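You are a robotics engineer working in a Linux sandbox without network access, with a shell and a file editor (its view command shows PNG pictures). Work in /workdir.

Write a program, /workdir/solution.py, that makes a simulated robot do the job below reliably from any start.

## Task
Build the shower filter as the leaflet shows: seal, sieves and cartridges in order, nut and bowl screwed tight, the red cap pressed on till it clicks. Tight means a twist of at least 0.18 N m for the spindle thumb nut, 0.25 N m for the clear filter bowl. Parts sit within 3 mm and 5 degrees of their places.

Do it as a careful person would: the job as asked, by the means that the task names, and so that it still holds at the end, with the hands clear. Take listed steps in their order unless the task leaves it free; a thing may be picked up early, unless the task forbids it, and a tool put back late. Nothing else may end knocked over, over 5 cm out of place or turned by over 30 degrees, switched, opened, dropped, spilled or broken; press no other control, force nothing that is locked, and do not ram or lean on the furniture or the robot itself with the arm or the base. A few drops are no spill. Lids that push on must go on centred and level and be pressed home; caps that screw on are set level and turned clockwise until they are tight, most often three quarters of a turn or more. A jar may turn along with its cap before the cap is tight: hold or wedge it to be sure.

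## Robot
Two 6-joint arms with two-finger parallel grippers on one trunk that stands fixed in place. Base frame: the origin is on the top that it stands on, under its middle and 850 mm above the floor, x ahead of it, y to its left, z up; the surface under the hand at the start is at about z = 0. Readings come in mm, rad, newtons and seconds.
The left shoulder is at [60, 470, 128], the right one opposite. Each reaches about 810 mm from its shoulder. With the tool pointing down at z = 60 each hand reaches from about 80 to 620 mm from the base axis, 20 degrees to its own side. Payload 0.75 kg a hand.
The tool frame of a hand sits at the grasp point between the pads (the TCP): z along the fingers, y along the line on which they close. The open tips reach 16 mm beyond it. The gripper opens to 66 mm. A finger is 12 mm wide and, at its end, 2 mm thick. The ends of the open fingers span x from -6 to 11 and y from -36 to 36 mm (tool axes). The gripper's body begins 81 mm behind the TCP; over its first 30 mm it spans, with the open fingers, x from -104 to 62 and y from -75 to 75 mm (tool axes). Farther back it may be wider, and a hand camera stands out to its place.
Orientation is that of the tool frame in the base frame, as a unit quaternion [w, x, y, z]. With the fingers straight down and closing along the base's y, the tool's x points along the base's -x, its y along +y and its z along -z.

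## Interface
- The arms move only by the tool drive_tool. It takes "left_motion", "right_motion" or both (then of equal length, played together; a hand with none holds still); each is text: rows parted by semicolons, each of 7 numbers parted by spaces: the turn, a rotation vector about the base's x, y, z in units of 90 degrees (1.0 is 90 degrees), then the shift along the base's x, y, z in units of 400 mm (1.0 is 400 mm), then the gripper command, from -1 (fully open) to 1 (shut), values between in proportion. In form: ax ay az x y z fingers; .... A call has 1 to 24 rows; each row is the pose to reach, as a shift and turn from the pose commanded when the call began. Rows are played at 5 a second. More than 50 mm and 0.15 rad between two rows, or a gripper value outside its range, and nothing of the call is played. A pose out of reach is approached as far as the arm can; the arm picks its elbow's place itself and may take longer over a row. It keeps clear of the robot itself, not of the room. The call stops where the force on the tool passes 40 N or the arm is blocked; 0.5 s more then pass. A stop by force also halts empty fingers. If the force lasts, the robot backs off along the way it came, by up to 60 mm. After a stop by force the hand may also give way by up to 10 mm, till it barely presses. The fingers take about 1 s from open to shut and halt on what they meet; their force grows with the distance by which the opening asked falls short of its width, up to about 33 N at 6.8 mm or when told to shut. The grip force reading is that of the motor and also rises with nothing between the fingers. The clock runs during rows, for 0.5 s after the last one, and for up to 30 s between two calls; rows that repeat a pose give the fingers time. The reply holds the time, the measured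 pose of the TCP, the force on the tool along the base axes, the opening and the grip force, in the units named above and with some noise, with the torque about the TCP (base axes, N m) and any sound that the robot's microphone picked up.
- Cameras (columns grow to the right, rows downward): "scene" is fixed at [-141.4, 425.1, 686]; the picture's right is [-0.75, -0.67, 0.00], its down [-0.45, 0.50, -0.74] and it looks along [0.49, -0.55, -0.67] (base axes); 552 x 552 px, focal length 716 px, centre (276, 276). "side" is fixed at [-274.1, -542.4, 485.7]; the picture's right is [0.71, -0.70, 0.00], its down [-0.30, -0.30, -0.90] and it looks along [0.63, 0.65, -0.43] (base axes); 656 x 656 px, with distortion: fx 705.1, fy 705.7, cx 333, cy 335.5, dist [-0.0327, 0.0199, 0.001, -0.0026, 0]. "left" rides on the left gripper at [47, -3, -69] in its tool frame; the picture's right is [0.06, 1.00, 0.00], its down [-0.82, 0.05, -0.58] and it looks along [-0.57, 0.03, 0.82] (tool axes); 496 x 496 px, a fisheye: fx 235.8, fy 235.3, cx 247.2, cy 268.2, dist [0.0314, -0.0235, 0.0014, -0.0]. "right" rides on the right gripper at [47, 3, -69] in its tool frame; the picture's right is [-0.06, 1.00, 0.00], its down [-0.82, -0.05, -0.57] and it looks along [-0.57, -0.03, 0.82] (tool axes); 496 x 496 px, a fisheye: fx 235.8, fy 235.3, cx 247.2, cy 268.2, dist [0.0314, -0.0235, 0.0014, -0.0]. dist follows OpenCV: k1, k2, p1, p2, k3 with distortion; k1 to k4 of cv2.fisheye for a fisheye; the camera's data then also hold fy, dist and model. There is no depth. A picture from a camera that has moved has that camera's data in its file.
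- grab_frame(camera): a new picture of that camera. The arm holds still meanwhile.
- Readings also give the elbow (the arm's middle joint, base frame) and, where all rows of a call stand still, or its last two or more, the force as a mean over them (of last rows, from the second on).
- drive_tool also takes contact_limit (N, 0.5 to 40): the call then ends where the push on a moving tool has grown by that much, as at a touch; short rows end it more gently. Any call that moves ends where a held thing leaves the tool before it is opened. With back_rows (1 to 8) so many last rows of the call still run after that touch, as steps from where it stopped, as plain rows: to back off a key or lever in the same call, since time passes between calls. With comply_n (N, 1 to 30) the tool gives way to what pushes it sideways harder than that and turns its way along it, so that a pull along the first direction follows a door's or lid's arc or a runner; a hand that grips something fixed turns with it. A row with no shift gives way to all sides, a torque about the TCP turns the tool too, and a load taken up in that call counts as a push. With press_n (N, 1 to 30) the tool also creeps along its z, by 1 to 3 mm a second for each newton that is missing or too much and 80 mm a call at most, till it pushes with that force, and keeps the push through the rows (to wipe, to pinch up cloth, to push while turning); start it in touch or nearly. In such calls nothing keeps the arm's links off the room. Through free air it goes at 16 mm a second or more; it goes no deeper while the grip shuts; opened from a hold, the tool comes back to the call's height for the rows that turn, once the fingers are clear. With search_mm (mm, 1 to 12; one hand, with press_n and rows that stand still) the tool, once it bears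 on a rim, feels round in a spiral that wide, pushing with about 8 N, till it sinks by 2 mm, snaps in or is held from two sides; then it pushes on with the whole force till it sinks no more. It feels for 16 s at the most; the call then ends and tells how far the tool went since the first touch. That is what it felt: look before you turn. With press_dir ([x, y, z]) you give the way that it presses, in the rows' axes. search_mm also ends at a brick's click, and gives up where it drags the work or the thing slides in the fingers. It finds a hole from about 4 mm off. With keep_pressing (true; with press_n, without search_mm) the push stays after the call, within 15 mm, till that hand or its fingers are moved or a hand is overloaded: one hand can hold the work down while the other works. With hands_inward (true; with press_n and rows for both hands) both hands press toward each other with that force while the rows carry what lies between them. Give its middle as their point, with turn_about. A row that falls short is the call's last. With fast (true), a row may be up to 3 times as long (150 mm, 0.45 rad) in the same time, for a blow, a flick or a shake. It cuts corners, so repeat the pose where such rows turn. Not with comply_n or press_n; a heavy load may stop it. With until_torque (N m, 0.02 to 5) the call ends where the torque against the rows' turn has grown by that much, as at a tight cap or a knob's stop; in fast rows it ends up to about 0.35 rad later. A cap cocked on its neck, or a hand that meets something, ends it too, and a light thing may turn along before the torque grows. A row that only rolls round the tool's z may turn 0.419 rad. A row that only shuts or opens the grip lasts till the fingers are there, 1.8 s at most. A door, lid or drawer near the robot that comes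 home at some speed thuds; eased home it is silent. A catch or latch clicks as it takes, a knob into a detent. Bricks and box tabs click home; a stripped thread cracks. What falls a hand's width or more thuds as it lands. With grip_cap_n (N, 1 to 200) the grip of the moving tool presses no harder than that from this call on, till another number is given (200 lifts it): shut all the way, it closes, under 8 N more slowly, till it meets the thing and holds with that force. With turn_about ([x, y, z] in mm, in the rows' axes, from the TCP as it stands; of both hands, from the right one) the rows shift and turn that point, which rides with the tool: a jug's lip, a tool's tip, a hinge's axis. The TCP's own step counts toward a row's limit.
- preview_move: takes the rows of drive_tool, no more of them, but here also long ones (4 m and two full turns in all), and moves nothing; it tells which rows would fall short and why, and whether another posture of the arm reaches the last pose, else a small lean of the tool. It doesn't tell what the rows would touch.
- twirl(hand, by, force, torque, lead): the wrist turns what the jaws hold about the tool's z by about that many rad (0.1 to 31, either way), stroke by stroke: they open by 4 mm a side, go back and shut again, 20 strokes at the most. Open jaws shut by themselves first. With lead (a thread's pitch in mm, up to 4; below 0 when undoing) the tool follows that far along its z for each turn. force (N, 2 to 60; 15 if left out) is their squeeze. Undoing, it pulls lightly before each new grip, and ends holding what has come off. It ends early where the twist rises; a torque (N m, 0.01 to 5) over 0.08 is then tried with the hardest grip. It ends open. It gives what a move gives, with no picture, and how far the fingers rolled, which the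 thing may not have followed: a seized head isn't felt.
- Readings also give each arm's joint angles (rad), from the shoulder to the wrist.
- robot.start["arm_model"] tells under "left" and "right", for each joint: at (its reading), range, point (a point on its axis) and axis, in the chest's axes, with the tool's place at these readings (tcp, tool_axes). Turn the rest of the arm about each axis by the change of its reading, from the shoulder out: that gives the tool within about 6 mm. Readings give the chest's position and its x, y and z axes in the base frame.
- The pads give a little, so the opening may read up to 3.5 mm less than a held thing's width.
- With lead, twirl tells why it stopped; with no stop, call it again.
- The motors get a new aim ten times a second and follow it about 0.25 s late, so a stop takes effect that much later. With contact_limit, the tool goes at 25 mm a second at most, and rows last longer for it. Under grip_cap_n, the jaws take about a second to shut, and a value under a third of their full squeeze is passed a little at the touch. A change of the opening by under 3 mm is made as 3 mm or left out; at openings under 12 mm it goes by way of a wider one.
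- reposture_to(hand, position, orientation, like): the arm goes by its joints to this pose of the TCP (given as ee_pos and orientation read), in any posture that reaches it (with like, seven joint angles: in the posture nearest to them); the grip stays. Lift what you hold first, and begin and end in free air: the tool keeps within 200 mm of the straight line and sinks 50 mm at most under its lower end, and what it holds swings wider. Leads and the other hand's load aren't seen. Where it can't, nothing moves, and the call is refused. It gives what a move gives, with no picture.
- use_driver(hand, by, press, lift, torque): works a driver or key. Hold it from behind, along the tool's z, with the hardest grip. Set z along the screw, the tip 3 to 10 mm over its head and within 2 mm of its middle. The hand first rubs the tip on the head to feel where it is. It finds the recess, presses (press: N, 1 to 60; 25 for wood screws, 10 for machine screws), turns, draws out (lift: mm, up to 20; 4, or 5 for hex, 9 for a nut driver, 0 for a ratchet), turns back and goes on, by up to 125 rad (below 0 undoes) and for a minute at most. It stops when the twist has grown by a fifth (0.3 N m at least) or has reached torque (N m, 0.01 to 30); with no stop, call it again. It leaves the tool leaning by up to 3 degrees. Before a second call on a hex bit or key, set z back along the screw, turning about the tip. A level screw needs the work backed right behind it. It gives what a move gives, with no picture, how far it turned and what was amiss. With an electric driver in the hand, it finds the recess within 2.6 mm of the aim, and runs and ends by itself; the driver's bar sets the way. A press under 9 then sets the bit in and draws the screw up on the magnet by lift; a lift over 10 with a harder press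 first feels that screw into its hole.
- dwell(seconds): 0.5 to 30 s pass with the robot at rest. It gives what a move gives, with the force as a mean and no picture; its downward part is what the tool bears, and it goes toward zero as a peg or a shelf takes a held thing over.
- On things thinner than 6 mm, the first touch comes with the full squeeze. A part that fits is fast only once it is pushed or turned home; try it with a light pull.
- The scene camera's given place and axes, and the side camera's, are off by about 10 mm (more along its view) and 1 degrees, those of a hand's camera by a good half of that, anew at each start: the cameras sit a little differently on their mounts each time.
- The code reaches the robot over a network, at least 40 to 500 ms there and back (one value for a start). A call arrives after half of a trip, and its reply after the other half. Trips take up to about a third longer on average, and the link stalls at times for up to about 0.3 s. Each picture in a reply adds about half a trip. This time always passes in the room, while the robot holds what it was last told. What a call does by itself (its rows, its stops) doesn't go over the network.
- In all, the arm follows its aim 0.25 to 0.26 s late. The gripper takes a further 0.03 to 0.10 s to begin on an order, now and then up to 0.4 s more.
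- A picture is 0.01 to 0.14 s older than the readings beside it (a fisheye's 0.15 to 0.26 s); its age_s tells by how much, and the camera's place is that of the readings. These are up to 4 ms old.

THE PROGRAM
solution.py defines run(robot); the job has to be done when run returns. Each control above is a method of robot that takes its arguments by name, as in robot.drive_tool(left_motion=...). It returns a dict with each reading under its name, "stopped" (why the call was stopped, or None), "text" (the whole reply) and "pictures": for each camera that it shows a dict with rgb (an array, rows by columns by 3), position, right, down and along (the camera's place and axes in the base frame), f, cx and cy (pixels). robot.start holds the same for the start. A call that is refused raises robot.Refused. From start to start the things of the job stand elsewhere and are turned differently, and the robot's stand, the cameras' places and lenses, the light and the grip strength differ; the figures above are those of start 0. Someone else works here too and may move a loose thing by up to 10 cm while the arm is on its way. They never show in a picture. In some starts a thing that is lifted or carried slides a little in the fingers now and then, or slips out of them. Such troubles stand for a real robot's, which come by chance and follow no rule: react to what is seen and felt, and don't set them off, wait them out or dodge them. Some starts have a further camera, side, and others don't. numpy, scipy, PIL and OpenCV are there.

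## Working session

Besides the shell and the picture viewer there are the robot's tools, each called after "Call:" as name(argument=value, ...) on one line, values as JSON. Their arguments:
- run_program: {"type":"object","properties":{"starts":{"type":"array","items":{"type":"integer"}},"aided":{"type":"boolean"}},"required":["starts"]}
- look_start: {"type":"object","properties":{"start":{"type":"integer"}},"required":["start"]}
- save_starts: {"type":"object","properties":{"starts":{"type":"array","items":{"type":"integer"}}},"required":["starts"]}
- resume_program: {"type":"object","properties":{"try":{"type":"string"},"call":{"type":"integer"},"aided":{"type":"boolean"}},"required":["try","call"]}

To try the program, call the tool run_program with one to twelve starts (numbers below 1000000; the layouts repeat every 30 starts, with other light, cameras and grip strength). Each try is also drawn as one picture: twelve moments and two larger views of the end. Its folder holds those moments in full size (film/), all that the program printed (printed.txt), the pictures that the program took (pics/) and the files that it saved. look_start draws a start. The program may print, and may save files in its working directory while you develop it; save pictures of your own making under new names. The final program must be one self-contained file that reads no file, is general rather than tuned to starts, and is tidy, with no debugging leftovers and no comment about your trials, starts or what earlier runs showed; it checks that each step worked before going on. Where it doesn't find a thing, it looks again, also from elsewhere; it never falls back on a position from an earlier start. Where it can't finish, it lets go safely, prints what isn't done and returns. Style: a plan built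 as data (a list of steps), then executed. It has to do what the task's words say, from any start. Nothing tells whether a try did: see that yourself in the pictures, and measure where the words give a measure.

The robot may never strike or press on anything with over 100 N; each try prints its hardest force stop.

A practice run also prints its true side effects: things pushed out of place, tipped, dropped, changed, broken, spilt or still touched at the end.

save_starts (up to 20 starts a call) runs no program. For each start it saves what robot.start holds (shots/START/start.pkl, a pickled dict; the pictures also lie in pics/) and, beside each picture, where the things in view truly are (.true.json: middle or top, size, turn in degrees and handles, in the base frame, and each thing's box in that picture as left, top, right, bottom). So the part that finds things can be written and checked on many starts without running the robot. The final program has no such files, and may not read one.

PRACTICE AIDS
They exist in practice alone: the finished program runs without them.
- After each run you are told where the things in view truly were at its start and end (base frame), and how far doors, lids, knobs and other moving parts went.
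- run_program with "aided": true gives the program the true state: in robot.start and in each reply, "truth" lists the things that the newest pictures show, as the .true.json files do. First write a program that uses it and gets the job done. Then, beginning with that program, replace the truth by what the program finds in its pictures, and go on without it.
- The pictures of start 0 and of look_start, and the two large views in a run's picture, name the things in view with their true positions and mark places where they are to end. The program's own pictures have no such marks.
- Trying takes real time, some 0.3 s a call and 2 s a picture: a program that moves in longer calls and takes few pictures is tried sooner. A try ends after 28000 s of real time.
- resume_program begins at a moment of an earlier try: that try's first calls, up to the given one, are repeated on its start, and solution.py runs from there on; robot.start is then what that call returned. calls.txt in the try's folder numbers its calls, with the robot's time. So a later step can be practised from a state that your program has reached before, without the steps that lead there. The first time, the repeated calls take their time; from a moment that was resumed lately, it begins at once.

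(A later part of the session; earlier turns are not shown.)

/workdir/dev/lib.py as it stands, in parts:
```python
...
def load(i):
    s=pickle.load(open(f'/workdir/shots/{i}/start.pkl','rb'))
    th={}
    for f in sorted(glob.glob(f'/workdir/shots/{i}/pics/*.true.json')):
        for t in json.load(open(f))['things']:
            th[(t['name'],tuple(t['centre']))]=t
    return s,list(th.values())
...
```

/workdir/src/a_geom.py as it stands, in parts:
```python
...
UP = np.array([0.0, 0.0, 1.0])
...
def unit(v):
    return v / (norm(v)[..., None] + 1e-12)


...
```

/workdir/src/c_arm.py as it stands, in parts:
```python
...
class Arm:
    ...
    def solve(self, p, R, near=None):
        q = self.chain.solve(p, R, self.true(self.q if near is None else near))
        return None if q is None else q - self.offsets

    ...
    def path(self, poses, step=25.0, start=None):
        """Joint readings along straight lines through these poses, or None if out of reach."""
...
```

```bash
cd /workdir && cat src/b_view.py
```

```text
# ---------------------------------------------------------------- pictures

class View:
    """A hand camera's picture, with the joint readings and the best known camera pose."""

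    def __init__(self, picture, arm, q):
        self.arm, self.q, self.opening = arm, q, arm.opening
        self.raw = picture["rgb"]
        self.rgb = cv2.GaussianBlur(self.raw.astype(np.float32), (0, 0), 0.7)
        self.focal = vec(picture["f"], picture.get("fy", picture["f"]))
        self.centre = vec(picture["cx"], picture["cy"])
        self.dist = np.array(picture["dist"], float)[:4]
        self.slack = np.zeros(6)
        self.update()

    def update(self):
        """Work out the true poses of tool and camera from the arm's calibration."""
        tcp, R, self.joint_axes, self.joint_points = self.arm.chain.frames(self.arm.true(self.q))
        self.tcp, self.tool = tcp + self.slack[:3], turn(self.slack[3:]) @ R
        mount = self.tool @ turn(self.arm.twist)
        self.eye, self.axes = self.tcp + mount @ self.arm.eye, mount @ self.arm.eye_axes

    def bend(self, angle):
        return angle * np.polyval(np.r_[self.dist[::-1], 1.0], angle * angle)

    def pixels(self, points):
        d = (points - self.eye) @ self.axes
        r = np.hypot(d[..., 0], d[..., 1]) + 1e-9
        angle = np.minimum(np.arctan2(r, d[..., 2]), 1.5)
        return d[..., :2] * (self.bend(angle) / r)[..., None] * self.focal + self.centre

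    def rays(self, uv):
        """Directions in the camera's own axes."""
        d = (uv - self.centre) / self.focal
        angles = np.linspace(0, 1.5, 600)
        angle = np.interp(norm(d), self.bend(angles), angles)[..., None]
        return np.concatenate([unit(d) * np.sin(angle), np.cos(angle)], -1)

    def sample(self, uv, image=None):
        xy = uv.reshape(-1, uv.shape[-2], 2).astype(np.float32)
        image = self.rgb if image is None else image
        out = cv2.remap(image, xy[..., 0], xy[..., 1], cv2.INTER_LINEAR)
        return out.reshape(uv.shape[:-1] + image.shape[2:])

    def in_field(self, uv):
        inside = ((uv > 4) & (uv < np.array(self.raw.shape[1::-1]) - 5)).all(-1)
        return inside & (norm((uv - self.centre) / self.focal) < 1.08)

    def across(self, points, tangents):
        """Pixels of contour points and their normals, on the tangents' right side."""
        uv = self.pixels(points)
        t = unit(self.pixels(points + 0.05 * tangents) - uv)
        return uv, np.stack([-t[..., 1], t[..., 0]], -1)

    def edges(self, points, tangents, reach, rate):
        """Find a contour's edges within reach pixels; rate(left, right) scores colour pairs."""
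        uv, normal = self.across(points, tangents)
        steps = np.arange(-reach - 1.0, reach + 1.01, 0.5)
        colours = self.sample(uv[:, None] + steps[:, None] * normal[:, None])
        score = rate(colours[:, :-4], colours[:, 4:])
        rows, best = np.arange(len(uv)), np.clip(score.argmax(1), 1, score.shape[1] - 2)
        a, b, c = (score[rows, best + k] for k in (-1, 0, 1))
        shift = steps[best + 2] + 0.25 * (a - c) / np.minimum(a - 2 * b + c, -1e-6)
        shift = np.where((b >= a) & (b >= c), shift, 0.0)
        uv = uv + normal * shift[:, None]
        along = np.stack([normal[:, 1], -normal[:, 0]], -1)
        planes = unit(np.cross(self.rays(uv), self.rays(uv + along)))
        sides = self.sample(uv[:, None] + vec(-2.5, 2.5)[:, None] * normal[:, None])
        return planes, np.where((b >= a) & (b >= c) & self.in_field(uv), b, 0.0), sides

    def misses(self, points, planes):
        """Pixels by which points miss their edges, and the slopes of that per mm."""
        d = points - self.eye
        slopes = planes @ self.axes.T * (self.focal[0] / norm(d))[:, None]
        miss = (slopes * d).sum(1)
        return miss, slopes - d * (miss / norm(d) ** 2)[:, None]


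def warmth(rgb):
    return rgb[..., 0] - rgb[..., 1]


def cauchy(miss, scale):
    return 1.0 / (1.0 + (miss / scale) ** 2)


# ---------------------------------------------------------------- calibration

FINGER = vec([16.6, 18.5, -23.2], [8.75, 0.5, 16.7], [-0.9, 0.0, 15.7], [-19.6, 5.45, -32.2])
TRAY_HALF, TRAY_RIM, TRAY_FLOOR = vec(95, 80), 12.0, 4.0


def finger_outline(opening):
    """Points and tangents of both fingers' outlines in tool axes, the finger on their left."""
    corners = FINGER + vec(0, opening / 2, 0)
    shares = (np.linspace(0, 0.93, 12), np.linspace(0.2, 0.8, 5), np.linspace(0.06, 1, 14))
    spans = np.diff(corners, axis=0)
    points = np.vstack([c + s[:, None] * d for c, d, s in zip(corners, spans, shares)])
    tangents = np.vstack([np.tile(unit(d), (len(s), 1)) for d, s in zip(spans, shares)])
    mirror = vec(1, -1, 1)
    return np.vstack([points, points * mirror]), np.vstack([tangents, -tangents * mirror])


def find_mount(view):
    """Find from the fingers' outlines how the camera really sits on its hand."""
    arm = view.arm
    points, tangents = (a @ view.tool.T for a in finger_outline(view.opening))
    points += view.tcp
    shifts = np.mgrid[-18:19:2, -14:15:2, -21:22:3].reshape(3, -1).T.astype(float)
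    normal = view.across(points, tangents)[1]
    uv = view.pixels(points - (shifts @ view.tool.T)[:, None])
    grey = view.rgb.mean(2) + 5
    contrast = view.sample(uv + 3 * normal, grey) / np.maximum(view.sample(uv - 3 * normal, grey), 1)
    change = np.r_[shifts[np.clip(contrast - 1, -0.2, 1).sum(1).argmax()], 0, 0, 0]
    eye, axes, prior = arm.eye, arm.eye_axes, np.diag(vec(5, 5, 5, 0.008, 0.008, 0.008) ** -2.0)
    for reach in (6, 4, 3, 2, 2, 0):
        arm.eye, arm.eye_axes = eye + change[:3], turn(change[3:]) @ axes
        view.update()
        if reach:
            planes, score, _ = view.edges(points, tangents, reach, lambda a, b: (b - a).mean(-1))
            miss, slopes = view.misses(points, planes)
            miss += 0.2
            weight = (score > 12) * cauchy(miss, reach / 5) / 0.4 ** 2
            J = -np.hstack([slopes @ view.tool, np.cross(points - view.eye, slopes) @ view.tool])
            change -= np.linalg.solve(J.T * weight @ J + prior, J.T @ (weight * miss) + prior @ change)
    return np.mean((score > 12) & (np.abs(miss) < 0.7))


def tray_outline(tray, eye):
    """Points and tangents of a tray's outline as seen from eye, the tray on their left."""
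    points, tangents = [], []
    for k in range(4):
        out = flat(tray[2] + k * np.pi / 2)
        along, reach = np.cross(UP, out), TRAY_HALF[1 - k % 2] - 12
        side = at_height(tray, 0) + out * TRAY_HALF[k % 2]
        z = 4.5 if (eye - side) @ out > 0 else TRAY_RIM - 0.3
        spots = np.arange(-reach, reach + 0.1, 5.0)[:, None]
        points.append(side + UP * z + along * spots)
        tangents.append(np.tile(along, (len(spots), 1)))
    return np.vstack(points), np.vstack(tangents)


def find_tray(view, side):
    """Place and heading of the teal tray on this side (+1 left, -1 right), or None."""
    cell, corner = 4.0, vec(-50, -600)
    grid = np.stack(np.meshgrid(np.arange(170), np.arange(300), indexing="ij"), -1) * cell + corner
    uv = view.pixels(np.dstack([grid, np.full(grid.shape[:2], 8.0)]))
    rgb = view.sample(uv)
    teal = np.clip(-warmth(rgb) / (rgb.sum(-1) + 30) * 25, -1, 1) * view.in_field(uv)
    patch = np.stack(np.meshgrid(*[np.arange(-36, 37) * cell] * 2, indexing="ij"), -1)
    best = (0.0, None)
    for heading in np.radians(np.arange(0, 180, 5)):
        local = np.abs(patch @ turn(UP * heading)[:2, :2])
        beyond = (local - TRAY_HALF).max(-1)
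        mask = 1.0 * ((beyond < 0) & (beyond > -30)) - 1.0 * ((beyond >= 0) & (beyond < 20))
        score = cv2.filter2D(teal.astype(np.float32), -1, mask / np.abs(mask).sum())
        score[grid[..., 1] * side < 0] = 0
        index = np.unravel_index(score.argmax(), score.shape)
        if score[index] > best[0]:
            best = (score[index], np.r_[grid[index], heading])
    return best[1] if best[0] > 0.4 else None


def tray_edges(view, tray, reach):
    """The tray's edges in a picture: points in the tray's own axes, and edge planes."""
    points, tangents = tray_outline(tray, view.eye)
    planes, score, sides = view.edges(points, tangents, reach, lambda a, b: warmth(b) - warmth(a))
    good = (score > 10) & (warmth(sides[:, 0]) < -4) & (warmth(sides[:, 1]) > 8)
    return (points[good] - at_height(tray, 0)) @ turn(UP * tray[2]), planes[good]
```

```bash
cd /workdir && cat src/c_arm.py; cat dev/dbg.py dev/off.py
```

```text
# ---------------------------------------------------------------- arms

class Arm:
    """One arm: its calibration, and moves that make up for the joints' friction.

    Poses handed in and out are true poses of the tool, not the motors' readings.
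    """

    def __init__(self, robot, name):
        self.robot, self.name = robot, name
        self.chain = Chain(robot.start, name)
        self.side = 1 if name == "left" else -1
        self.offsets, self.twist = np.zeros(6), np.zeros(3)
        self.band = vec(2.5, 15, 7, 4, 4.5, 3.3) / 1000
        self.sag = vec(0, 13, -13, 0, 18, 0) / 1000
        self.rubbing = np.zeros(6)
        self.fingers = -1.0
        self.read(robot.start)
        self.aim = self.q - self.sag
        picture = robot.start["pictures"][name]
        self.given_eye = (picture["position"] - self.chain.tcp) @ self.chain.tool
        self.given_axes = self.chain.tool.T @ camera_axes(picture)
        self.eye, self.eye_axes = self.given_eye, self.given_axes

    def read(self, reply):
        self.reply = reply
        self.opening = reply[self.name + "_gripper_width"]
        q = np.array(reply[self.name + "_joint angles"])[Chain.USED]
        J = self.chain.jacobian(q)[:3]
        miss = reply[self.name + "_ee_pos"] - self.chain.pose(q)[0]
        self.q = q + J.T @ np.linalg.solve(J @ J.T + 4000 * np.eye(3), miss)

    def true(self, q):
        return q + self.offsets

    def pose(self):
        return self.chain.pose(self.true(self.q))

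    def solve(self, p, R, near=None):
        q = self.chain.solve(p, R, self.true(self.q if near is None else near))
        return None if q is None else q - self.offsets

    def view(self, picture):
        R = camera_axes(picture) @ self.given_axes.T
        q = self.chain.solve(picture["position"] - R @ self.given_eye, R, self.q)
        return View(picture, self, self.q if q is None else q)

    def look(self):
        return self.view(self.robot.grab_frame(camera=self.name)["pictures"][self.name])

    def path(self, poses, step=25.0, start=None):
        """Joint readings along straight lines through these poses, or None if out of reach."""
        q = self.q if start is None else start
        p0, R0 = self.chain.pose(self.true(q))
        path = []
        for p, R in poses:
            rotvec = turn_between(R0, R)
            count = int(max(1, np.ceil(max(norm(p - p0) / step, norm(rotvec) / 0.09))))
            for share in np.arange(1, count + 1) / count:
                q = self.solve(p0 + (p - p0) * share, turn(rotvec * share) @ R0, q)
                if q is None:
                    return None
                path.append(q)
            p0, R0 = p, R
        return path

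    def play(self, aims, **options):
        """Send the motors through these joint aims; returns why they were stopped, if they were."""
        poses = [self.chain.pose(self.aim)]
        for aim in aims:
            (p0, R0), (p, R) = poses[-1], self.chain.pose(aim)
            rotvec = turn_between(R0, R)
            count = int(max(1, np.ceil(max(norm(p - p0) / 45, norm(rotvec) / 0.14))))
            poses += [(p0 + (p - p0) * s, turn(rotvec * s) @ R0) for s in np.arange(1, count + 1) / count]
        for first in range(0, len(poses) - 1, 22):
            p0, R0 = poses[first]
            rows = [[*turn_between(R0, R) / (np.pi / 2), *(p - p0) / 400, self.fingers]
                    for p, R in poses[first + 1:first + 23]]
            text = "; ".join(" ".join(f"{value:.6f}" for value in row) for row in rows)
            self.read(self.robot.drive_tool(**{self.name + "_motion": text}, **options))
            if self.reply["stopped"] or "out of reach" in self.reply["text"]:
                self.forget_aim()
                return self.reply["stopped"] or "out of reach"
        self.aim = aims[-1].copy()
        return None

    def forget_aim(self):
        self.aim, self.rubbing = self.q - self.sag, np.zeros(6)

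    def follow(self, path, free=True, hold=2, **options):
        """Take the joints along a path, each aim set ahead by that joint's friction."""
        rubbing, last, run, aims = np.zeros(6), self.q, np.zeros(6), []
        for q in path:
            way = np.where(np.abs(q - last) > 2e-4, np.sign(q - last), rubbing)
            run = np.where(way == rubbing, run, 0) + np.abs(q - last)
            rubbing, last = way, q
            aims.append(q - self.sag + rubbing * self.band)
        stopped = self.play(aims + aims[-1:] * hold, **options)
        if free and not stopped:
            slid = run > 0.005
            self.aim[slid] += (self.q - last)[slid]
        return stopped

    def go(self, *poses, step=25.0, **options):
        path = self.path(poses, step)
        if path is None:
            raise Failure(f"the {self.name} hand cannot reach {np.round(poses[-1][0])}")
        return self.follow(path, **options)


def camera_axes(picture):
    return Rotation.from_matrix(np.array([picture[k] for k in ("right", "down", "along")]).T).as_matrix()
import pickle, builtins
class Rec:
    "records all calls for offline replay"
    def __init__(s, robot): s._r = robot; s.start = robot.start; s.Refused = robot.Refused; s.log = [('start', {}, s._strip(robot.start))]; s.notes = []
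    def _strip(s, o): return {k: (v if k != 'pictures' else {c: {a: b for a, b in p.items() if a != 'rgb'} for c, p in v.items()}) for k, v in o.items()}
    def __getattr__(s, name):
        f = getattr(s._r, name)
        def g(**kw):
            o = f(**kw); s.log.append((name, kw, s._strip(o))); return o
        return g
    def dump(s): pickle.dump(s.log, open('log.pkl', 'wb'))
_out = None
def say(*a):
    global _out
    if _out is None: _out = open('out.txt', 'w')
    builtins.print(*a, file=_out, flush=True)
np.set_printoptions(precision=1, suppress=True, linewidth=200)
import sys; sys.path.insert(0,'/workdir/dev')
import lib, glob, pickle, json
from lib import load, mont, save, plot
for f in sorted(glob.glob('/workdir/src/*.py')): exec(compile(open(f).read(),f,'exec'))
np.set_printoptions(precision=2,suppress=True,linewidth=220)
class Fake:
    def __init__(s,start): s.start=start
def overlay(v,W,k=1,col=(255,0,255),im=None,dots=False):
    if im is None: im=cv2.resize(v.raw,None,fx=k,fy=k,interpolation=cv2.INTER_CUBIC)
    for w in W:
        uv=np.round(((v.pixels(w)+0.5)*k-0.5)*16).astype(np.int32)
        if dots:
            for p in uv: cv2.circle(im,tuple(int(x) for x in p),12,col,-1,cv2.LINE_AA,4)
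        else: cv2.polylines(im,[uv],False,col,1,cv2.LINE_AA,4)
    return im
def replay(d):
    "returns start, arms, list of (hand, view, index in log), log"
    L=pickle.load(open(d+'/log.pkl','rb')); st=L[0][2]
    for c in st['pictures']: st['pictures'][c]['rgb']=cv2.imread(f'{d}/pics/000_{c}.png')[:,:,::-1].copy()
    fs=iter(sorted((f for f in glob.glob(d+'/pics/*.png') if '/000_' not in f),key=lambda f:int(f.split('/')[-1].split('_')[0])))
    A={h:Arm(Fake(st),h) for h in HANDS}; V=[]
    for h in HANDS: find_mount(A[h].view(st['pictures'][h]))
    for i,(n,kw,o) in enumerate(L[1:],1):
        if 'left_ee_pos' in o:
            for a in A.values(): a.read(o)
        for c,p in o.get('pictures',{}).items():
            f=next(fs); assert f.endswith(c+'.png'); p['rgb']=cv2.imread(f)[:,:,::-1].copy()
            if c in A: v=A[c].view(p); v.call=i; v.truth=o.get('truth'); V.append(v)
    return st,A,V,L
```

```bash
cd /workdir && cat dev/ba1.py dev/e5.py dev/lib.py dev/mp.py
```

```text
import sys; sys.path.insert(0,'/workdir/dev')
from off import *
def view_system(v,trays,bias):
    "J wrt slack(6), trays(6), bias, shape(3); r; "
    Js=[];rs=[]
    for k,(t,(loc,pl)) in enumerate(zip(trays,v.found)):
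        P=loc@turn(UP*t[2]).T+at_height(t,0); r,g=v.misses(P,pl)
        Jt=np.zeros((len(P),6)); Jt[:,3*k:3*k+2]=g[:,:2]; Jt[:,3*k+2]=np.cross(P-at_height(t,0),g)[:,2]
        near=loc[:,2]<8; out=np.where((np.abs(loc[:,:2])>TRAY_HALF-1),np.sign(loc[:,:2]),0); out=np.c_[out,0*near]@turn(UP*t[2]).T
        go=(g*out).sum(1)
        Js.append(np.c_[-g,-np.cross(P-v.tcp,g),Jt,np.ones(len(P)),go*~near,g[:,2]*~near,go*near,g[:,2]*near]); rs.append(r+bias)
    return np.vstack(Js),np.concatenate(rs)
def basic(v):
    M=np.zeros((6,9)); M[:3,:6]=np.cross(v.joint_axes,v.tcp-v.joint_points).T; M[3:,:6]=v.joint_axes.T; M[3:,6:]=v.tool; return M
def bundle(A,V,trays,reaches,sl=(1.0,0.004)):
    trays=np.array(trays); bias=np.zeros(2)
    for reach in reaches:
        for v in V: v.found=[tray_edges(v,t,reach) for t in trays]
        for it in range(3):
            n=26; H=np.diag(np.r_[np.tile([.015,.01,.01,.05,.05,.05,.005,.005,.005],2),[100,100,1]*2,.3,.3]**-2.); x=np.r_[A['left'].offsets,A['left'].twist,A['right'].offsets,A['right'].twist,np.zeros(6),bias]; b=H@x; back=[]
            for v in V:
                k=HANDS.index(v.arm.name); J,r=view_system(v,trays,bias[k]); w=cauchy(r,max(reach/6,.4))/max(.5,reach/4)**2
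                G=np.zeros((len(r),n)); G[:,9*k:9*k+9]=J[:,:6]@basic(v); G[:,18:24]=J[:,6:12]; G[:,24+k]=1; S=J[:,:6]
                Pr=np.diag(np.repeat(sl,3)**-2.); Hs=np.linalg.inv(S.T*w@S+Pr); X=G.T*w@S; bs=S.T@(w*r)+Pr@v.slack
                H+=G.T*w@G-X@Hs@X.T; b+=G.T@(w*r)-X@Hs@bs; back.append((Hs,X,bs)); v.r=r
            d=-np.linalg.solve(H,b)
            for k,h in enumerate(HANDS): A[h].offsets=A[h].offsets+d[9*k:9*k+6]; A[h].twist=A[h].twist+d[9*k+6:9*k+9]
            trays+=d[18:24].reshape(2,3); bias+=d[24:]
            for v,(Hs,X,bs) in zip(V,back): v.slack=v.slack-Hs@(bs+X.T@d); v.update()
    return trays,bias
if __name__=='__main__':
    out=[]
    for st in (1,4,7):
        s,A,V,L=replay(f'runs/008_start{st}')
        T={t['name']:t for t in s['truth']}
        tr=[find_tray(A[h].view(s['pictures'][h]),A[h].side) for h in HANDS]
        trays,bias=bundle(A,V,tr,(30,20,12,6,3,2))
        print(st,trays*[1,1,57.3],[(T[k]['centre'],T[k]['yaw']) for k in ('cartridge tray','filter parts tray')],bias)
        for h in HANDS:
            W=[v for v in V if v.arm.name==h]
            print(h,np.degrees(A[h].offsets),np.degrees(A[h].twist),'slack',np.std([v.slack for v in W],0)*[1,1,1,57,57,57],'med',np.median(np.abs(np.concatenate([v.r for v in W]))).round(3),max(np.median(np.abs(v.r)) for v in W).round(2))
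            R=[]
            for i,v in enumerate(W):
                J,r=view_system(v,trays,bias[HANDS.index(h)]); w=cauchy(r,.4)/.5**2
                R.append(dict(q=v.q,ax=v.joint_axes,pt=v.joint_points,tcp=v.tcp,tool=v.tool,slack=v.slack,H=J.T*w@J,b=J.T@(w*r),h=h,st=st,x=np.r_[A[h].offsets,A[h].twist],call=v.call,prevq=[np.array(L[j][2][h+'_joint angles'])[Chain.USED] for j in range(v.call) if 'left_ee_pos' in L[j][2]][-2:],rows=L[v.call-1][1]))
            out.append(R)
    pickle.dump(out,open('/tmp/sys.pkl','wb'))
def run(robot):
    robot = Rec(robot)
    try:
        A = {h: Arm(robot, h) for h in HANDS}
        T = {t['name']: np.array(t['centre']) for t in robot.start['truth']}
        rng = np.random.default_rng(int(T['filter head'][0]))
        park = lambda a: a.go((vec(200, 330 * a.side, 260), attitude(-0.8 * a.side)))
        for h in HANDS:
            v = A[h].view(robot.start['pictures'][h]); say(h, find_mount(v), A[h].eye - A[h].given_eye)
        park(A['right'])
        for h in HANDS:
            a = A[h]; tray = T['cartridge tray' if h == 'left' else 'filter parts tray']; n = 0
            while n < 30:
                low = h == 'left' and n >= 20
                c = tray if (n % 3 or low) else T['filter head']
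                p = vec(c[0] + rng.uniform(-50, 30), c[1] + rng.uniform(-50, 50), rng.uniform(75, 130) if low else rng.uniform(190, 250))
                if low: p[1] = max(p[1], T['filter head'][1] + 170)
                R = attitude(np.arctan2(p[1] - 470 * a.side, p[0] - 60) * rng.uniform(0, 1.3), rng.choice([0, 0.5]) + rng.uniform(-.1, .1))
                if n % 7 == 6: R = R @ turn(UP * rng.uniform(-1.5, 1.5))
                way = [(at_height(p, 190), R)] * (n == 20 and low) + [(p, R)]
                path = a.path(way)
                if path is None or min(q[4] for q in path) < 0.3: continue
                a.follow(path); a.look(); n += 1
                say(h, n, a.pose()[0] - p, a.reply['stopped'])
                if n % 5 == 0:
                    q = a.q.copy(); d = rng.choice([-1, 1], 6) * 0.015
                    for s in (1, -1):
                        a.follow([q + s * d * k / 3 for k in (3, 3, 2, 1, 0)]); a.look()
            p, R = a.pose(); a.go((at_height(p, 220), R)); park(a)
    finally:
        robot.dump()
import pickle, json, glob, numpy as np, cv2
def load(i):
    s=pickle.load(open(f'/workdir/shots/{i}/start.pkl','rb'))
    th={}
    for f in sorted(glob.glob(f'/workdir/shots/{i}/pics/*.true.json')):
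        for t in json.load(open(f))['things']:
            th[(t['name'],tuple(t['centre']))]=t
    return s,list(th.values())
def loadpic(path):
    c=json.load(open(path.replace('.png','.json')))
    for k in ('position','right','down','along','dist'):
        if k in c: c[k]=np.array(c[k],float)
    c['rgb']=cv2.imread(path)[:,:,::-1].copy()
    return c
def project(c,P):
    P=np.asarray(P,float)
    d=P-c['position']
    x=d@c['right'];y=d@c['down'];z=d@c['along']
    fx=c['f'];fy=c.get('fy',fx)
    m=c.get('model')
    if m=='fisheye':
        r=np.hypot(x,y)+1e-12; t=np.arctan2(r,z);k=c['dist'];t2=t*t
        td=t*(1+t2*(k[0]+t2*(k[1]+t2*(k[2]+t2*k[3]))))
        u=x/r*td;v=y/r*td
    else:
        u=x/z;v=y/z
        if 'dist' in c:
            k1,k2,p1,p2,k3=c['dist'];r2=u*u+v*v;g=1+r2*(k1+r2*(k2+r2*k3))
            u,v=u*g+2*p1*u*v+p2*(r2+2*u*u),v*g+p1*(r2+2*v*v)+2*p2*u*v
    return np.stack([u*fx+c['cx'],v*fy+c['cy']],-1)
def rect(c,o,ex,ey,w,h,interp=cv2.INTER_CUBIC):
    X,Y=np.meshgrid(np.arange(w),np.arange(h))
    P=np.array(o)+X[...,None]*np.array(ex)+Y[...,None]*np.array(ey)
    uv=project(c,P).astype(np.float32)
    return cv2.remap(c['rgb'],uv[...,0],uv[...,1],interp)
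def mont(ims,cols):
    ims=list(ims)
    while len(ims)%cols: ims.append(np.zeros_like(ims[0]))
    return np.vstack([np.hstack(ims[i:i+cols]) for i in range(0,len(ims),cols)])
def save(name,rgb): cv2.imwrite('/workdir/v/'+name+'.png',np.ascontiguousarray(rgb[:,:,::-1]))
def circ(c,r,z,n=48):
    a=np.linspace(0,2*np.pi,n+1); return np.stack([c[0]+r*np.cos(a),c[1]+r*np.sin(a),z+0*a],1)
def wires(th):
    W=[]
    for t in th:
        c=t['centre'];s=t['size'];z0,z1=t['foot_top_z'];n=t['name']
        if 'tray' in n:
            a=np.radians(t['yaw']);u=np.array([np.cos(a),np.sin(a),0]);v=np.array([-u[1],u[0],0])
            k=[(1,1),(1,-1),(-1,-1),(-1,1),(1,1)]
            P=[np.array([c[0],c[1],12])+u*s[0]/2*i+v*s[1]/2*j for i,j in k]
            W.append(np.vstack([np.linspace(P[i],P[i+1],20) for i in range(4)]))
        elif 'head' in n:
            W+= [circ(c,31,32),circ(c,21,46),circ(c,4,142)]
        elif 'bowl' in n: W+=[circ(c,27,4),circ(c,5,134)]
        elif 'leaflet' in n: pass
        else: W.append(circ(c,s[0]/2,z1))
    return W
def draw(c,W,k=1,col=(255,0,255),im=None):
    if im is None: im=cv2.resize(c['rgb'],None,fx=k,fy=k,interpolation=cv2.INTER_CUBIC)
    for w in W:
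        uv=(project(c,w)+0.5)*k-0.5
        cv2.polylines(im,[np.round(uv*16).astype(np.int32)],False,col,1,cv2.LINE_AA,4)
    return im
def plot(series,name,w=900,h=380,cols=2):
    "series: list of (title,[(x,y),...])"
    ims=[]
    for title,cs in series:
        im=np.full((h,w,3),255,np.uint8); X=np.concatenate([np.asarray(c[0],float) for c in cs]);Y=np.concatenate([np.asarray(c[1],float) for c in cs])
        x0,x1,y0,y1=X.min(),X.max()+1e-9,Y.min(),Y.max()+1e-9
        fx=lambda x:50+(np.asarray(x)-x0)/(x1-x0)*(w-70); fy=lambda y:h-25-(np.asarray(y)-y0)/(y1-y0)*(h-50)
        for t in np.linspace(0,1,6):
            y=y0+t*(y1-y0);x=x0+t*(x1-x0)
            cv2.line(im,(50,int(fy(y))),(w-20,int(fy(y))),(225,225,225));cv2.putText(im,'%.3g'%y,(0,int(fy(y))+4),0,.4,(0,0,0))
            cv2.putText(im,'%.3g'%x,(int(fx(x))-15,h-6),0,.4,(0,0,0))
        for k,c in enumerate(cs):
            col=[(220,0,0),(0,150,0),(0,0,220),(200,120,0),(150,0,150),(0,150,150)][k%6]; p=np.stack([fx(c[0]),fy(c[1])],1).astype(np.int32)
            cv2.polylines(im,[p],False,col,1,cv2.LINE_AA)
            for q in p: cv2.circle(im,tuple(int(v) for v in q),2,col,-1)
        cv2.putText(im,title,(60,15),0,.5,(0,0,0)); ims.append(im)
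    save(name,mont(ims,cols))
import sys,glob,cv2,numpy as np
# usage: mp.py out cols size files...
out,cols,size=sys.argv[1],int(sys.argv[2]),int(sys.argv[3])
ims=[]
for f in sys.argv[4:]:
    im=cv2.imread(f); im=cv2.resize(im,(size,int(size*im.shape[0]/im.shape[1])),interpolation=cv2.INTER_CUBIC if size>im.shape[1] else cv2.INTER_AREA)
    cv2.putText(im,f.split('/')[-1][:-4],(5,20),0,0.6,(0,255,255),1); ims.append(im)
h=max(i.shape[0] for i in ims); ims=[np.pad(i,((0,h-i.shape[0]),(0,0),(0,0))) for i in ims]
while len(ims)%cols: ims.append(np.zeros_like(ims[0]))
cv2.imwrite('/workdir/v/'+out+'.png',np.vstack([np.hstack(ims[i:i+cols]) for i in range(0,len(ims),cols)]))
```

View /workdir/start0/pics/000_scene.png

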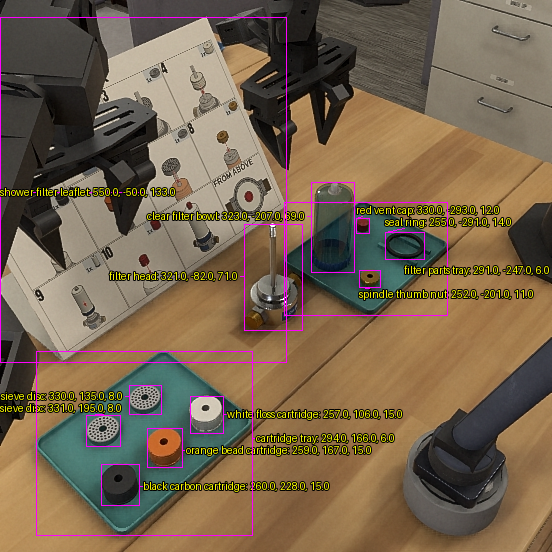

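View /workdir/start0/pics/000_side.png

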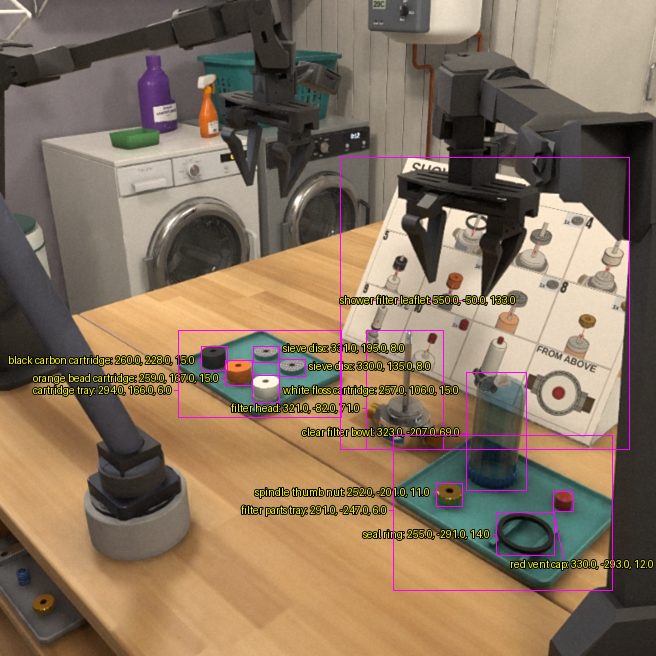

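```bash
cd /workdir && ls v/ runs/008_start1 runs/008_start1/pics | head -120; python3 dev/mp.py m 2 744 start0/pics/000_left.png start0/pics/000_right.png
```

```text
runs/008_start1:
calls.txt
film
film.png
log.pkl
out.txt
pics
printed.txt
solution.py

runs/008_start1/pics:
000_left.json
000_left.png
000_right.json
000_right.png
000_scene.json
000_scene.png
000_side.json
000_side.png
004_left.json
004_left.png
006_left.json
006_left.png
009_left.json
009_left.png
011_left.json
011_left.png
014_left.json
014_left.png
016_left.json
016_left.png
018_left.json
018_left.png
021_left.json
021_left.png
023_left.json
023_left.png
026_left.json
026_left.png
028_left.json
028_left.png
031_left.json
031_left.png
033_left.json
033_left.png
035_left.json
035_left.png
038_left.json
038_left.png
040_left.json
040_left.png
043_left.json
043_left.png
045_left.json
045_left.png
048_left.json
048_left.png
050_left.json
050_left.png
052_left.json
052_left.png
055_left.json
055_left.png
057_left.json
057_left.png
060_left.json
060_left.png
062_left.json
062_left.png
065_left.json
065_left.png
067_left.json
067_left.png
069_left.json
069_left.png
072_left.json
072_left.png
074_left.json
074_left.png
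076_left.json
076_left.png
079_left.json
079_left.png
081_left.json
081_left.png
084_left.json
084_left.png
086_left.json
086_left.png
089_left.json
089_left.png
091_left.json
091_left.png
094_left.json
094_left.png
096_left.json
096_left.png
099_left.json
099_left.png
101_left.json
101_left.png
103_left.json
103_left.png
108_right.json
108_right.png
111_right.json
111_right.png
113_right.json
113_right.png
115_right.json
115_right.png
118_right.json
118_right.png
120_right.json
120_right.png
122_right.json
122_right.png
124_right.json
124_right.png
127_right.json
```

View /workdir/v/m.png

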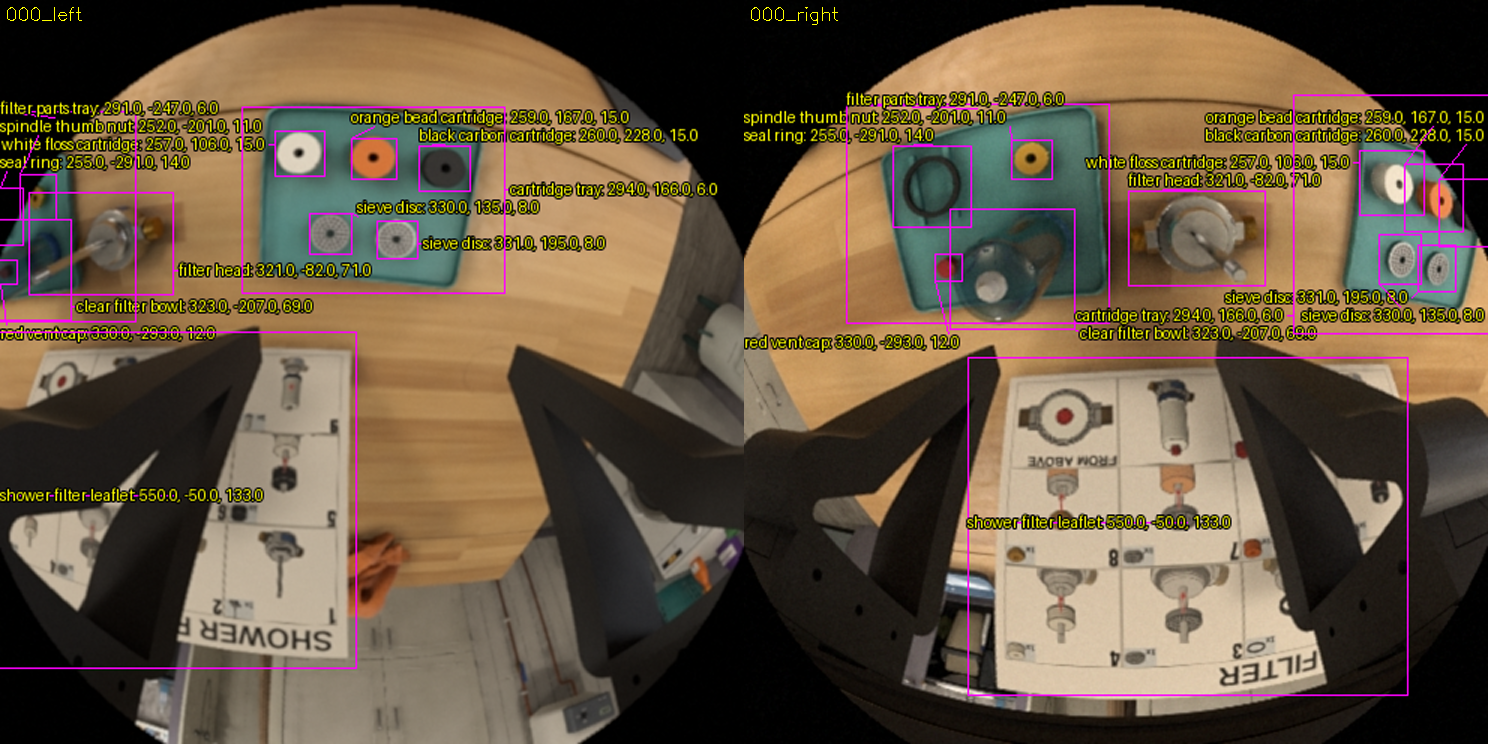

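```bash
cd /workdir && ls -lat v/ | head -40; cat runs/008_start1/calls.txt | head -5; python3 - <<'E'
import sys; sys.path.insert(0,'dev')
from lib import *
for i in range(30):
    s,th=load(i)
    T={t['name']:t for t in th}
    print(i,[T[k]['centre'][:2] for k in ('filter head','cartridge tray','filter parts tray','clear filter bowl','spindle thumb nut')],T['filter head']['yaw'],T['shower filter leaflet']['centre'][:2], 'side' in s['pictures'])
print(th)
E
```

```text
total 14860
-rw-r--r-- 1 agent agent 1541987 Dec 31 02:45 m.png
drwxr-xr-x 9 agent agent    4096 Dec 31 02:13 ..
drwxr-xr-x 2 agent agent    4096 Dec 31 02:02 .
-rw-r--r-- 1 agent agent 4816442 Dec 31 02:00 leaf.png
-rw-r--r-- 1 agent agent 4417369 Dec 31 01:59 scene_b.png
-rw-r--r-- 1 agent agent 4426693 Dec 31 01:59 scene_a.png
1 3.1 s drive_tool
2 6.8 s drive_tool
3 7.0 s grab_frame
4 10.8 s drive_tool
5 11.0 s grab_frame
0 [[321.0, -82.0], [294.0, 166.0], [291.0, -247.0], [323.0, -207.0], [252.0, -201.0]] -84.0 [550.0, -50.0] True
1 [[278.0, -45.0], [298.0, 170.0], [300.0, -260.0], [332.0, -220.0], [260.0, -215.0]] -97.0 [550.0, -50.0] True
2 [[278.0, -42.0], [295.0, 163.0], [300.0, -260.0], [332.0, -220.0], [260.0, -215.0]] -105.0 [550.0, -50.0] True
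3 [[279.0, -63.0], [300.0, 160.0], [301.0, -256.0], [333.0, -216.0], [261.0, -211.0]] -94.0 [550.0, -50.0] True
4 [[269.0, -73.0], [250.0, 160.0], [246.0, -246.0], [278.0, -206.0], [206.0, -200.0]] -84.0 [500.0, -50.0] True
5 [[230.0, -46.0], [250.0, 160.0], [246.0, -244.0], [279.0, -205.0], [207.0, -198.0]] -74.0 [500.0, -50.0] True
6 [[281.0, -85.0], [300.0, 160.0], [300.0, -260.0], [332.0, -220.0], [260.0, -215.0]] -81.0 [550.0, -50.0] True
7 [[185.0, -82.0], [200.0, 160.0], [200.0, -260.0], [232.0, -220.0], [160.0, -215.0]] -78.0 [450.0, -50.0] True
8 [[318.0, -90.0], [300.0, 160.0], [300.0, -260.0], [332.0, -220.0], [260.0, -215.0]] -91.0 [550.0, -50.0] True
9 [[201.0, -33.0], [195.0, 217.0], [200.0, -210.0], [232.0, -170.0], [160.0, -165.0]] -108.0 [450.0, 0.0] True
10 [[273.0, -73.0], [300.0, 160.0], [300.0, -260.0], [332.0, -220.0], [260.0, -215.0]] -103.0 [550.0, -50.0] True
11 [[304.0, -86.0], [300.0, 160.0], [300.0, -260.0], [332.0, -220.0], [260.0, -215.0]] -69.0 [550.0, -50.0] True
12 [[318.0, -75.0], [300.0, 160.0], [300.0, -260.0], [332.0, -220.0], [260.0, -215.0]] -91.0 [550.0, -50.0] True
13 [[278.0, -70.0], [300.0, 160.0], [298.0, -252.0], [331.0, -213.0], [260.0, -206.0]] -88.0 [550.0, -50.0] True
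14 [[326.0, -77.0], [300.0, 160.0], [300.0, -260.0], [332.0, -220.0], [260.0, -215.0]] -93.0 [550.0, -50.0] True
15 [[188.0, -39.0], [200.0, 210.0], [200.0, -210.0], [232.0, -170.0], [160.0, -165.0]] -85.0 [450.0, 0.0] True
16 [[224.0, -44.0], [250.0, 160.0], [250.0, -260.0], [282.0, -220.0], [210.0, -215.0]] -76.0 [500.0, -50.0] True
17 [[280.0, -45.0], [300.0, 160.0], [302.0, -249.0], [335.0, -210.0], [264.0, -203.0]] -69.0 [550.0, -50.0] True
18 [[313.0, -74.0], [299.0, 160.0], [292.0, -243.0], [323.0, -202.0], [250.0, -199.0]] -80.0 [550.0, -50.0] True
19 [[306.0, -92.0], [293.0, 168.0], [300.0, -260.0], [332.0, -220.0], [260.0, -215.0]] -80.0 [550.0, -50.0] True
20 [[206.0, -46.0], [250.0, 160.0], [242.0, -257.0], [274.0, -217.0], [202.0, -212.0]] -90.0 [500.0, -50.0] True
21 [[292.0, -48.0], [300.0, 160.0], [300.0, -260.0], [332.0, -220.0], [260.0, -215.0]] -93.0 [550.0, -50.0] True
22 [[290.0, -78.0], [300.0, 160.0], [298.0, -249.0], [330.0, -209.0], [258.0, -203.0]] -104.0 [550.0, -50.0] True
23 [[284.0, -56.0], [300.0, 160.0], [300.0, -260.0], [332.0, -220.0], [260.0, -215.0]] -112.0 [550.0, -50.0] True
24 [[282.0, -96.0], [300.0, 160.0], [300.0, -260.0], [332.0, -220.0], [260.0, -215.0]] -96.0 [550.0, -50.0] True
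25 [[294.0, -64.0], [300.0, 160.0], [294.0, -248.0], [327.0, -209.0], [255.0, -202.0]] -88.0 [550.0, -50.0] True
26 [[298.0, -90.0], [300.0, 160.0], [300.0, -260.0], [332.0, -220.0], [260.0, -215.0]] -89.0 [550.0, -50.0] True
27 [[283.0, -81.0], [300.0, 160.0], [300.0, -260.0], [332.0, -220.0], [260.0, -215.0]] -100.0 [550.0, -50.0] True
28 [[178.0, -31.0], [199.0, 216.0], [197.0, -206.0], [230.0, -167.0], [158.0, -160.0]] -91.0 [450.0, 0.0] True
29 [[304.0, -84.0], [291.0, 167.0], [300.0, -260.0], [332.0, -220.0], [260.0, -215.0]] -89.0 [544.0, -51.0] True
[{'name': 'filter head', 'centre': [304.0, -84.0, 71.0], 'size': [100.0, 62.0, 142.0], 'yaw': -89.0, 'tilt': 0, 'foot_top_z': [0.0, 142.0], 'box': [361, 321, 421, 468]}, {'name': 'seal ring', 'centre': [265.0, -305.0, 14.0], 'size': [55.0, 55.0, 5.0], 'yaw': -90.0, 'tilt': 0, 'foot_top_z': [11.0, 16.0], 'box': [412, 529, 485, 571]}, {'name': 'sieve disc', 'centre': [328.0, 197.0, 8.0], 'size': [36.0, 36.0, 8.0], 'yaw': -91.0, 'tilt': 0, 'foot_top_z': [4.0, 12.0], 'box': [320, 366, 346, 378]}, {'name': 'sieve disc', 'centre': [327.0, 137.0, 8.0], 'size': [36.0, 36.0, 8.0], 'yaw': -91.0, 'tilt': 0, 'foot_top_z': [4.0, 12.0], 'box': [332, 377, 359, 392]}, {'name': 'white floss cartridge', 'centre': [255.0, 107.0, 15.0], 'size': [36.0, 36.0, 22.0], 'yaw': -91.0, 'tilt': 0, 'foot_top_z': [4.0, 26.0], 'box': [284, 378, 313, 403]}, {'name': 'black carbon cartridge', 'centre': [257.0, 229.0, 15.0], 'size': [36.0, 36.0, 22.0], 'yaw': -91.0, 'tilt': 0, 'foot_top_z': [4.0, 26.0], 'box': [282, 355, 290, 366]}, {'name': 'orange bead cartridge', 'centre': [256.0, 168.0, 15.0], 'size': [36.0, 36.0, 22.0], 'yaw': -91.0, 'tilt': 0, 'foot_top_z': [4.0, 26.0], 'box': [279, 366, 301, 389]}, {'name': 'spindle thumb nut', 'centre': [260.0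, -215.0, 11.0], 'size': [27.0, 27.0, 14.0], 'yaw': -90.0, 'tilt': 0, 'foot_top_z': [4.0, 18.0], 'box': [382, 490, 414, 515]}, {'name': 'clear filter bowl', 'centre': [332.0, -220.0, 69.0], 'size': [54.0, 54.0, 130.0], 'yaw': -90.0, 'tilt': 0, 'foot_top_z': [4.0, 134.0], 'box': [442, 362, 512, 516]}, {'name': 'red vent cap', 'centre': [340.0, -305.0, 12.0], 'size': [18.0, 18.0, 16.0], 'yaw': -90.0, 'tilt': 0, 'foot_top_z': [4.0, 20.0], 'box': [521, 525, 545, 552]}, {'name': 'shower filter leaflet', 'centre': [544.0, -51.0, 133.0], 'size': [420.0, 193.0, 265.0], 'yaw': -90.0, 'tilt': 0, 'foot_top_z': [0.0, 265.0], 'box': [422, 185, 671, 509]}, {'name': 'filter parts tray', 'centre': [300.0, -260.0, 6.0], 'size': [190.0, 160.0, 12.0], 'yaw': -90.0, 'tilt': 0, 'foot_top_z': [0.0, 12.0], 'box': [340, 466, 608, 606]}, {'name': 'cartridge tray', 'centre': [291.0, 167.0, 6.0], 'size': [190.0, 160.0, 12.0], 'yaw': -91.0, 'tilt': 0, 'foot_top_z': [0.0, 12.0], 'box': [276, 356, 388, 412]}]
```

```bash
cd /workdir && ls -la /tmp/sys.pkl && cat > dev/terms.py <<'E'
import sys; sys.path.insert(0,'/workdir/dev')
from off import *
D=pickle.load(open('/tmp/sys.pkl','rb'))
def cols(r,which):
    ax,pt,tcp,tool,q=r['ax'],r['pt'],r['tcp'],r['tool'],r['q']
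    Jq=np.vstack([np.cross(ax,tcp-pt).T,ax.T]); C=[];P=[]
    if 'base' in which: C+=[np.eye(6)[:,:3]];P+=[10]*3
    if 'tilt' in which:
        C+=[np.vstack([np.cross(np.eye(3)[:2],tcp-pt[0]).T,np.eye(3)[:,:2]])];P+=[.02]*2
    if 'sag' in which:
        m=[(0.8,(pt[1]+pt[2])/2,1),(0.7,(pt[2]+pt[4])/2,2),(0.7,tcp-tool[:,2]*120,4)]
        tq=np.array([sum(w*9.81e-3*np.cross(c-pt[j],-UP)@ax[j] for w,c,k in m if k>=j) for j in range(6)])
        C+=[Jq[:,1:5]*tq[1:5]];P+=[.01,.01,.03,.03]
    if 'hyst' in which:
        pq=r['prevq']; s=np.sign(pq[-1]-pq[0]); C+=[Jq*s];P+=[.005]*6
    if 'gain' in which: C+=[Jq*(q-[0.8,.2,1.2,0,1.6,.8])];P+=[.02]*6
    if 'eye' in which: C+=[np.vstack([tool,0*tool])];P+=[3]*3
    if 'len' in which: C+=[np.vstack([np.array([unit(pt[2]-pt[1]),unit(pt[4]-pt[2])]).T,np.zeros((3,2))])];P+=[3]*2
    return np.hstack([Jq,np.vstack([0*tool,tool])]+C),[.015,.01,.01,.05,.05,.05,.005,.005,.005]+P
def fit(R,which,sl=(.3,.001)):
    P=np.array(cols(R[0],which)[1]+[100,100,1]*2+[.3]); n=len(P); H=np.diag(P**-2.); x=np.zeros(n); x[:9]=R[0]['x']; b=H@x; c=x@H@x; back=[]
    for r in R:
        M=cols(r,which)[0]; T=np.zeros((13,n+6)); T[:6,:n-7]=M; T[6:13,n-7:n]=np.eye(7); T[:6,n:]=np.eye(6)
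        d0=np.r_[-r['slack'],np.zeros(7)]; Hh=r['H'][:13,:13]*4; bb=r['b'][:13]*4
        c+=d0@Hh@d0+2*bb@d0; bb=T.T@(bb+Hh@d0); Hh=T.T@Hh@T; Hh[n:,n:]+=np.diag(np.repeat(sl,3)**-2.)
        Hs=np.linalg.inv(Hh[n:,n:]); X=Hh[:n,n:]; H+=Hh[:n,:n]-X@Hs@X.T; b+=bb[:n]-X@Hs@bb[n:]; c-=bb[n:]@Hs@bb[n:]; back.append((Hs,X,bb[n:]))
    d=-np.linalg.solve(H,b); S=np.array([-Hs@(bs+X.T@d) for Hs,X,bs in back])
    return c+b@d,(x+d),S,P
if __name__=='__main__':
  for which in ([],['base'],['tilt'],['sag'],['hyst'],['gain'],['eye'],['len'],['sag','hyst'],['sag','hyst','gain'],['sag','hyst','eye'],['sag','hyst','len'],['sag','hyst','tilt'],['sag','hyst','gain','len','tilt','eye']):
    o=[fit(R,which) for R in D]
    print(which,[int(a[0]) for a in o],np.mean([a[2].std(0) for a in o],0)*[1,1,1,57,57,57])
E
python3 dev/terms.py
```

```text
-rw-r--r-- 1 agent agent 1055503 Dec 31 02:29 /tmp/sys.pkl
[] [593, 254, 396, 287, 424, 260] [0.27 0.38 0.35 0.07 0.03 0.06]
['base'] [451, 228, 375, 280, 412, 228] [0.28 0.34 0.33 0.07 0.03 0.05]
['tilt'] [359, 249, 328, 226, 412, 227] [0.27 0.37 0.3  0.06 0.03 0.05]
['sag'] [383, 214, 359, 247, 397, 233] [0.28 0.36 0.31 0.06 0.03 0.05]
['hyst'] [560, 246, 393, 281, 411, 235] [0.27 0.37 0.35 0.07 0.03 0.06]
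['gain'] [291, 191, 315, 246, 394, 218] [0.28 0.34 0.31 0.06 0.03 0.05]
['eye'] [398, 242, 306, 243, 257, 232] [0.22 0.29 0.27 0.07 0.03 0.05]
['len'] [368, 252, 356, 259, 412, 243] [0.26 0.34 0.32 0.07 0.03 0.05]
['sag', 'hyst'] [375, 210, 355, 242, 381, 222] [0.27 0.35 0.3  0.06 0.03 0.05]
['sag', 'hyst', 'gain'] [258, 180, 278, 227, 366, 187] [0.26 0.33 0.28 0.05 0.03 0.05]
['sag', 'hyst', 'eye'] [275, 201, 269, 201, 245, 197] [0.2  0.27 0.26 0.06 0.03 0.05]
['sag', 'hyst', 'len'] [263, 204, 289, 220, 361, 219] [0.24 0.33 0.28 0.06 0.03 0.05]
['sag', 'hyst', 'tilt'] [272, 191, 306, 192, 374, 183] [0.26 0.34 0.27 0.05 0.03 0.05]
['sag', 'hyst', 'gain', 'len', 'tilt', 'eye'] [93, 151, 157, 137, 204, 98] [0.18 0.23 0.2  0.05 0.03 0.04]
```

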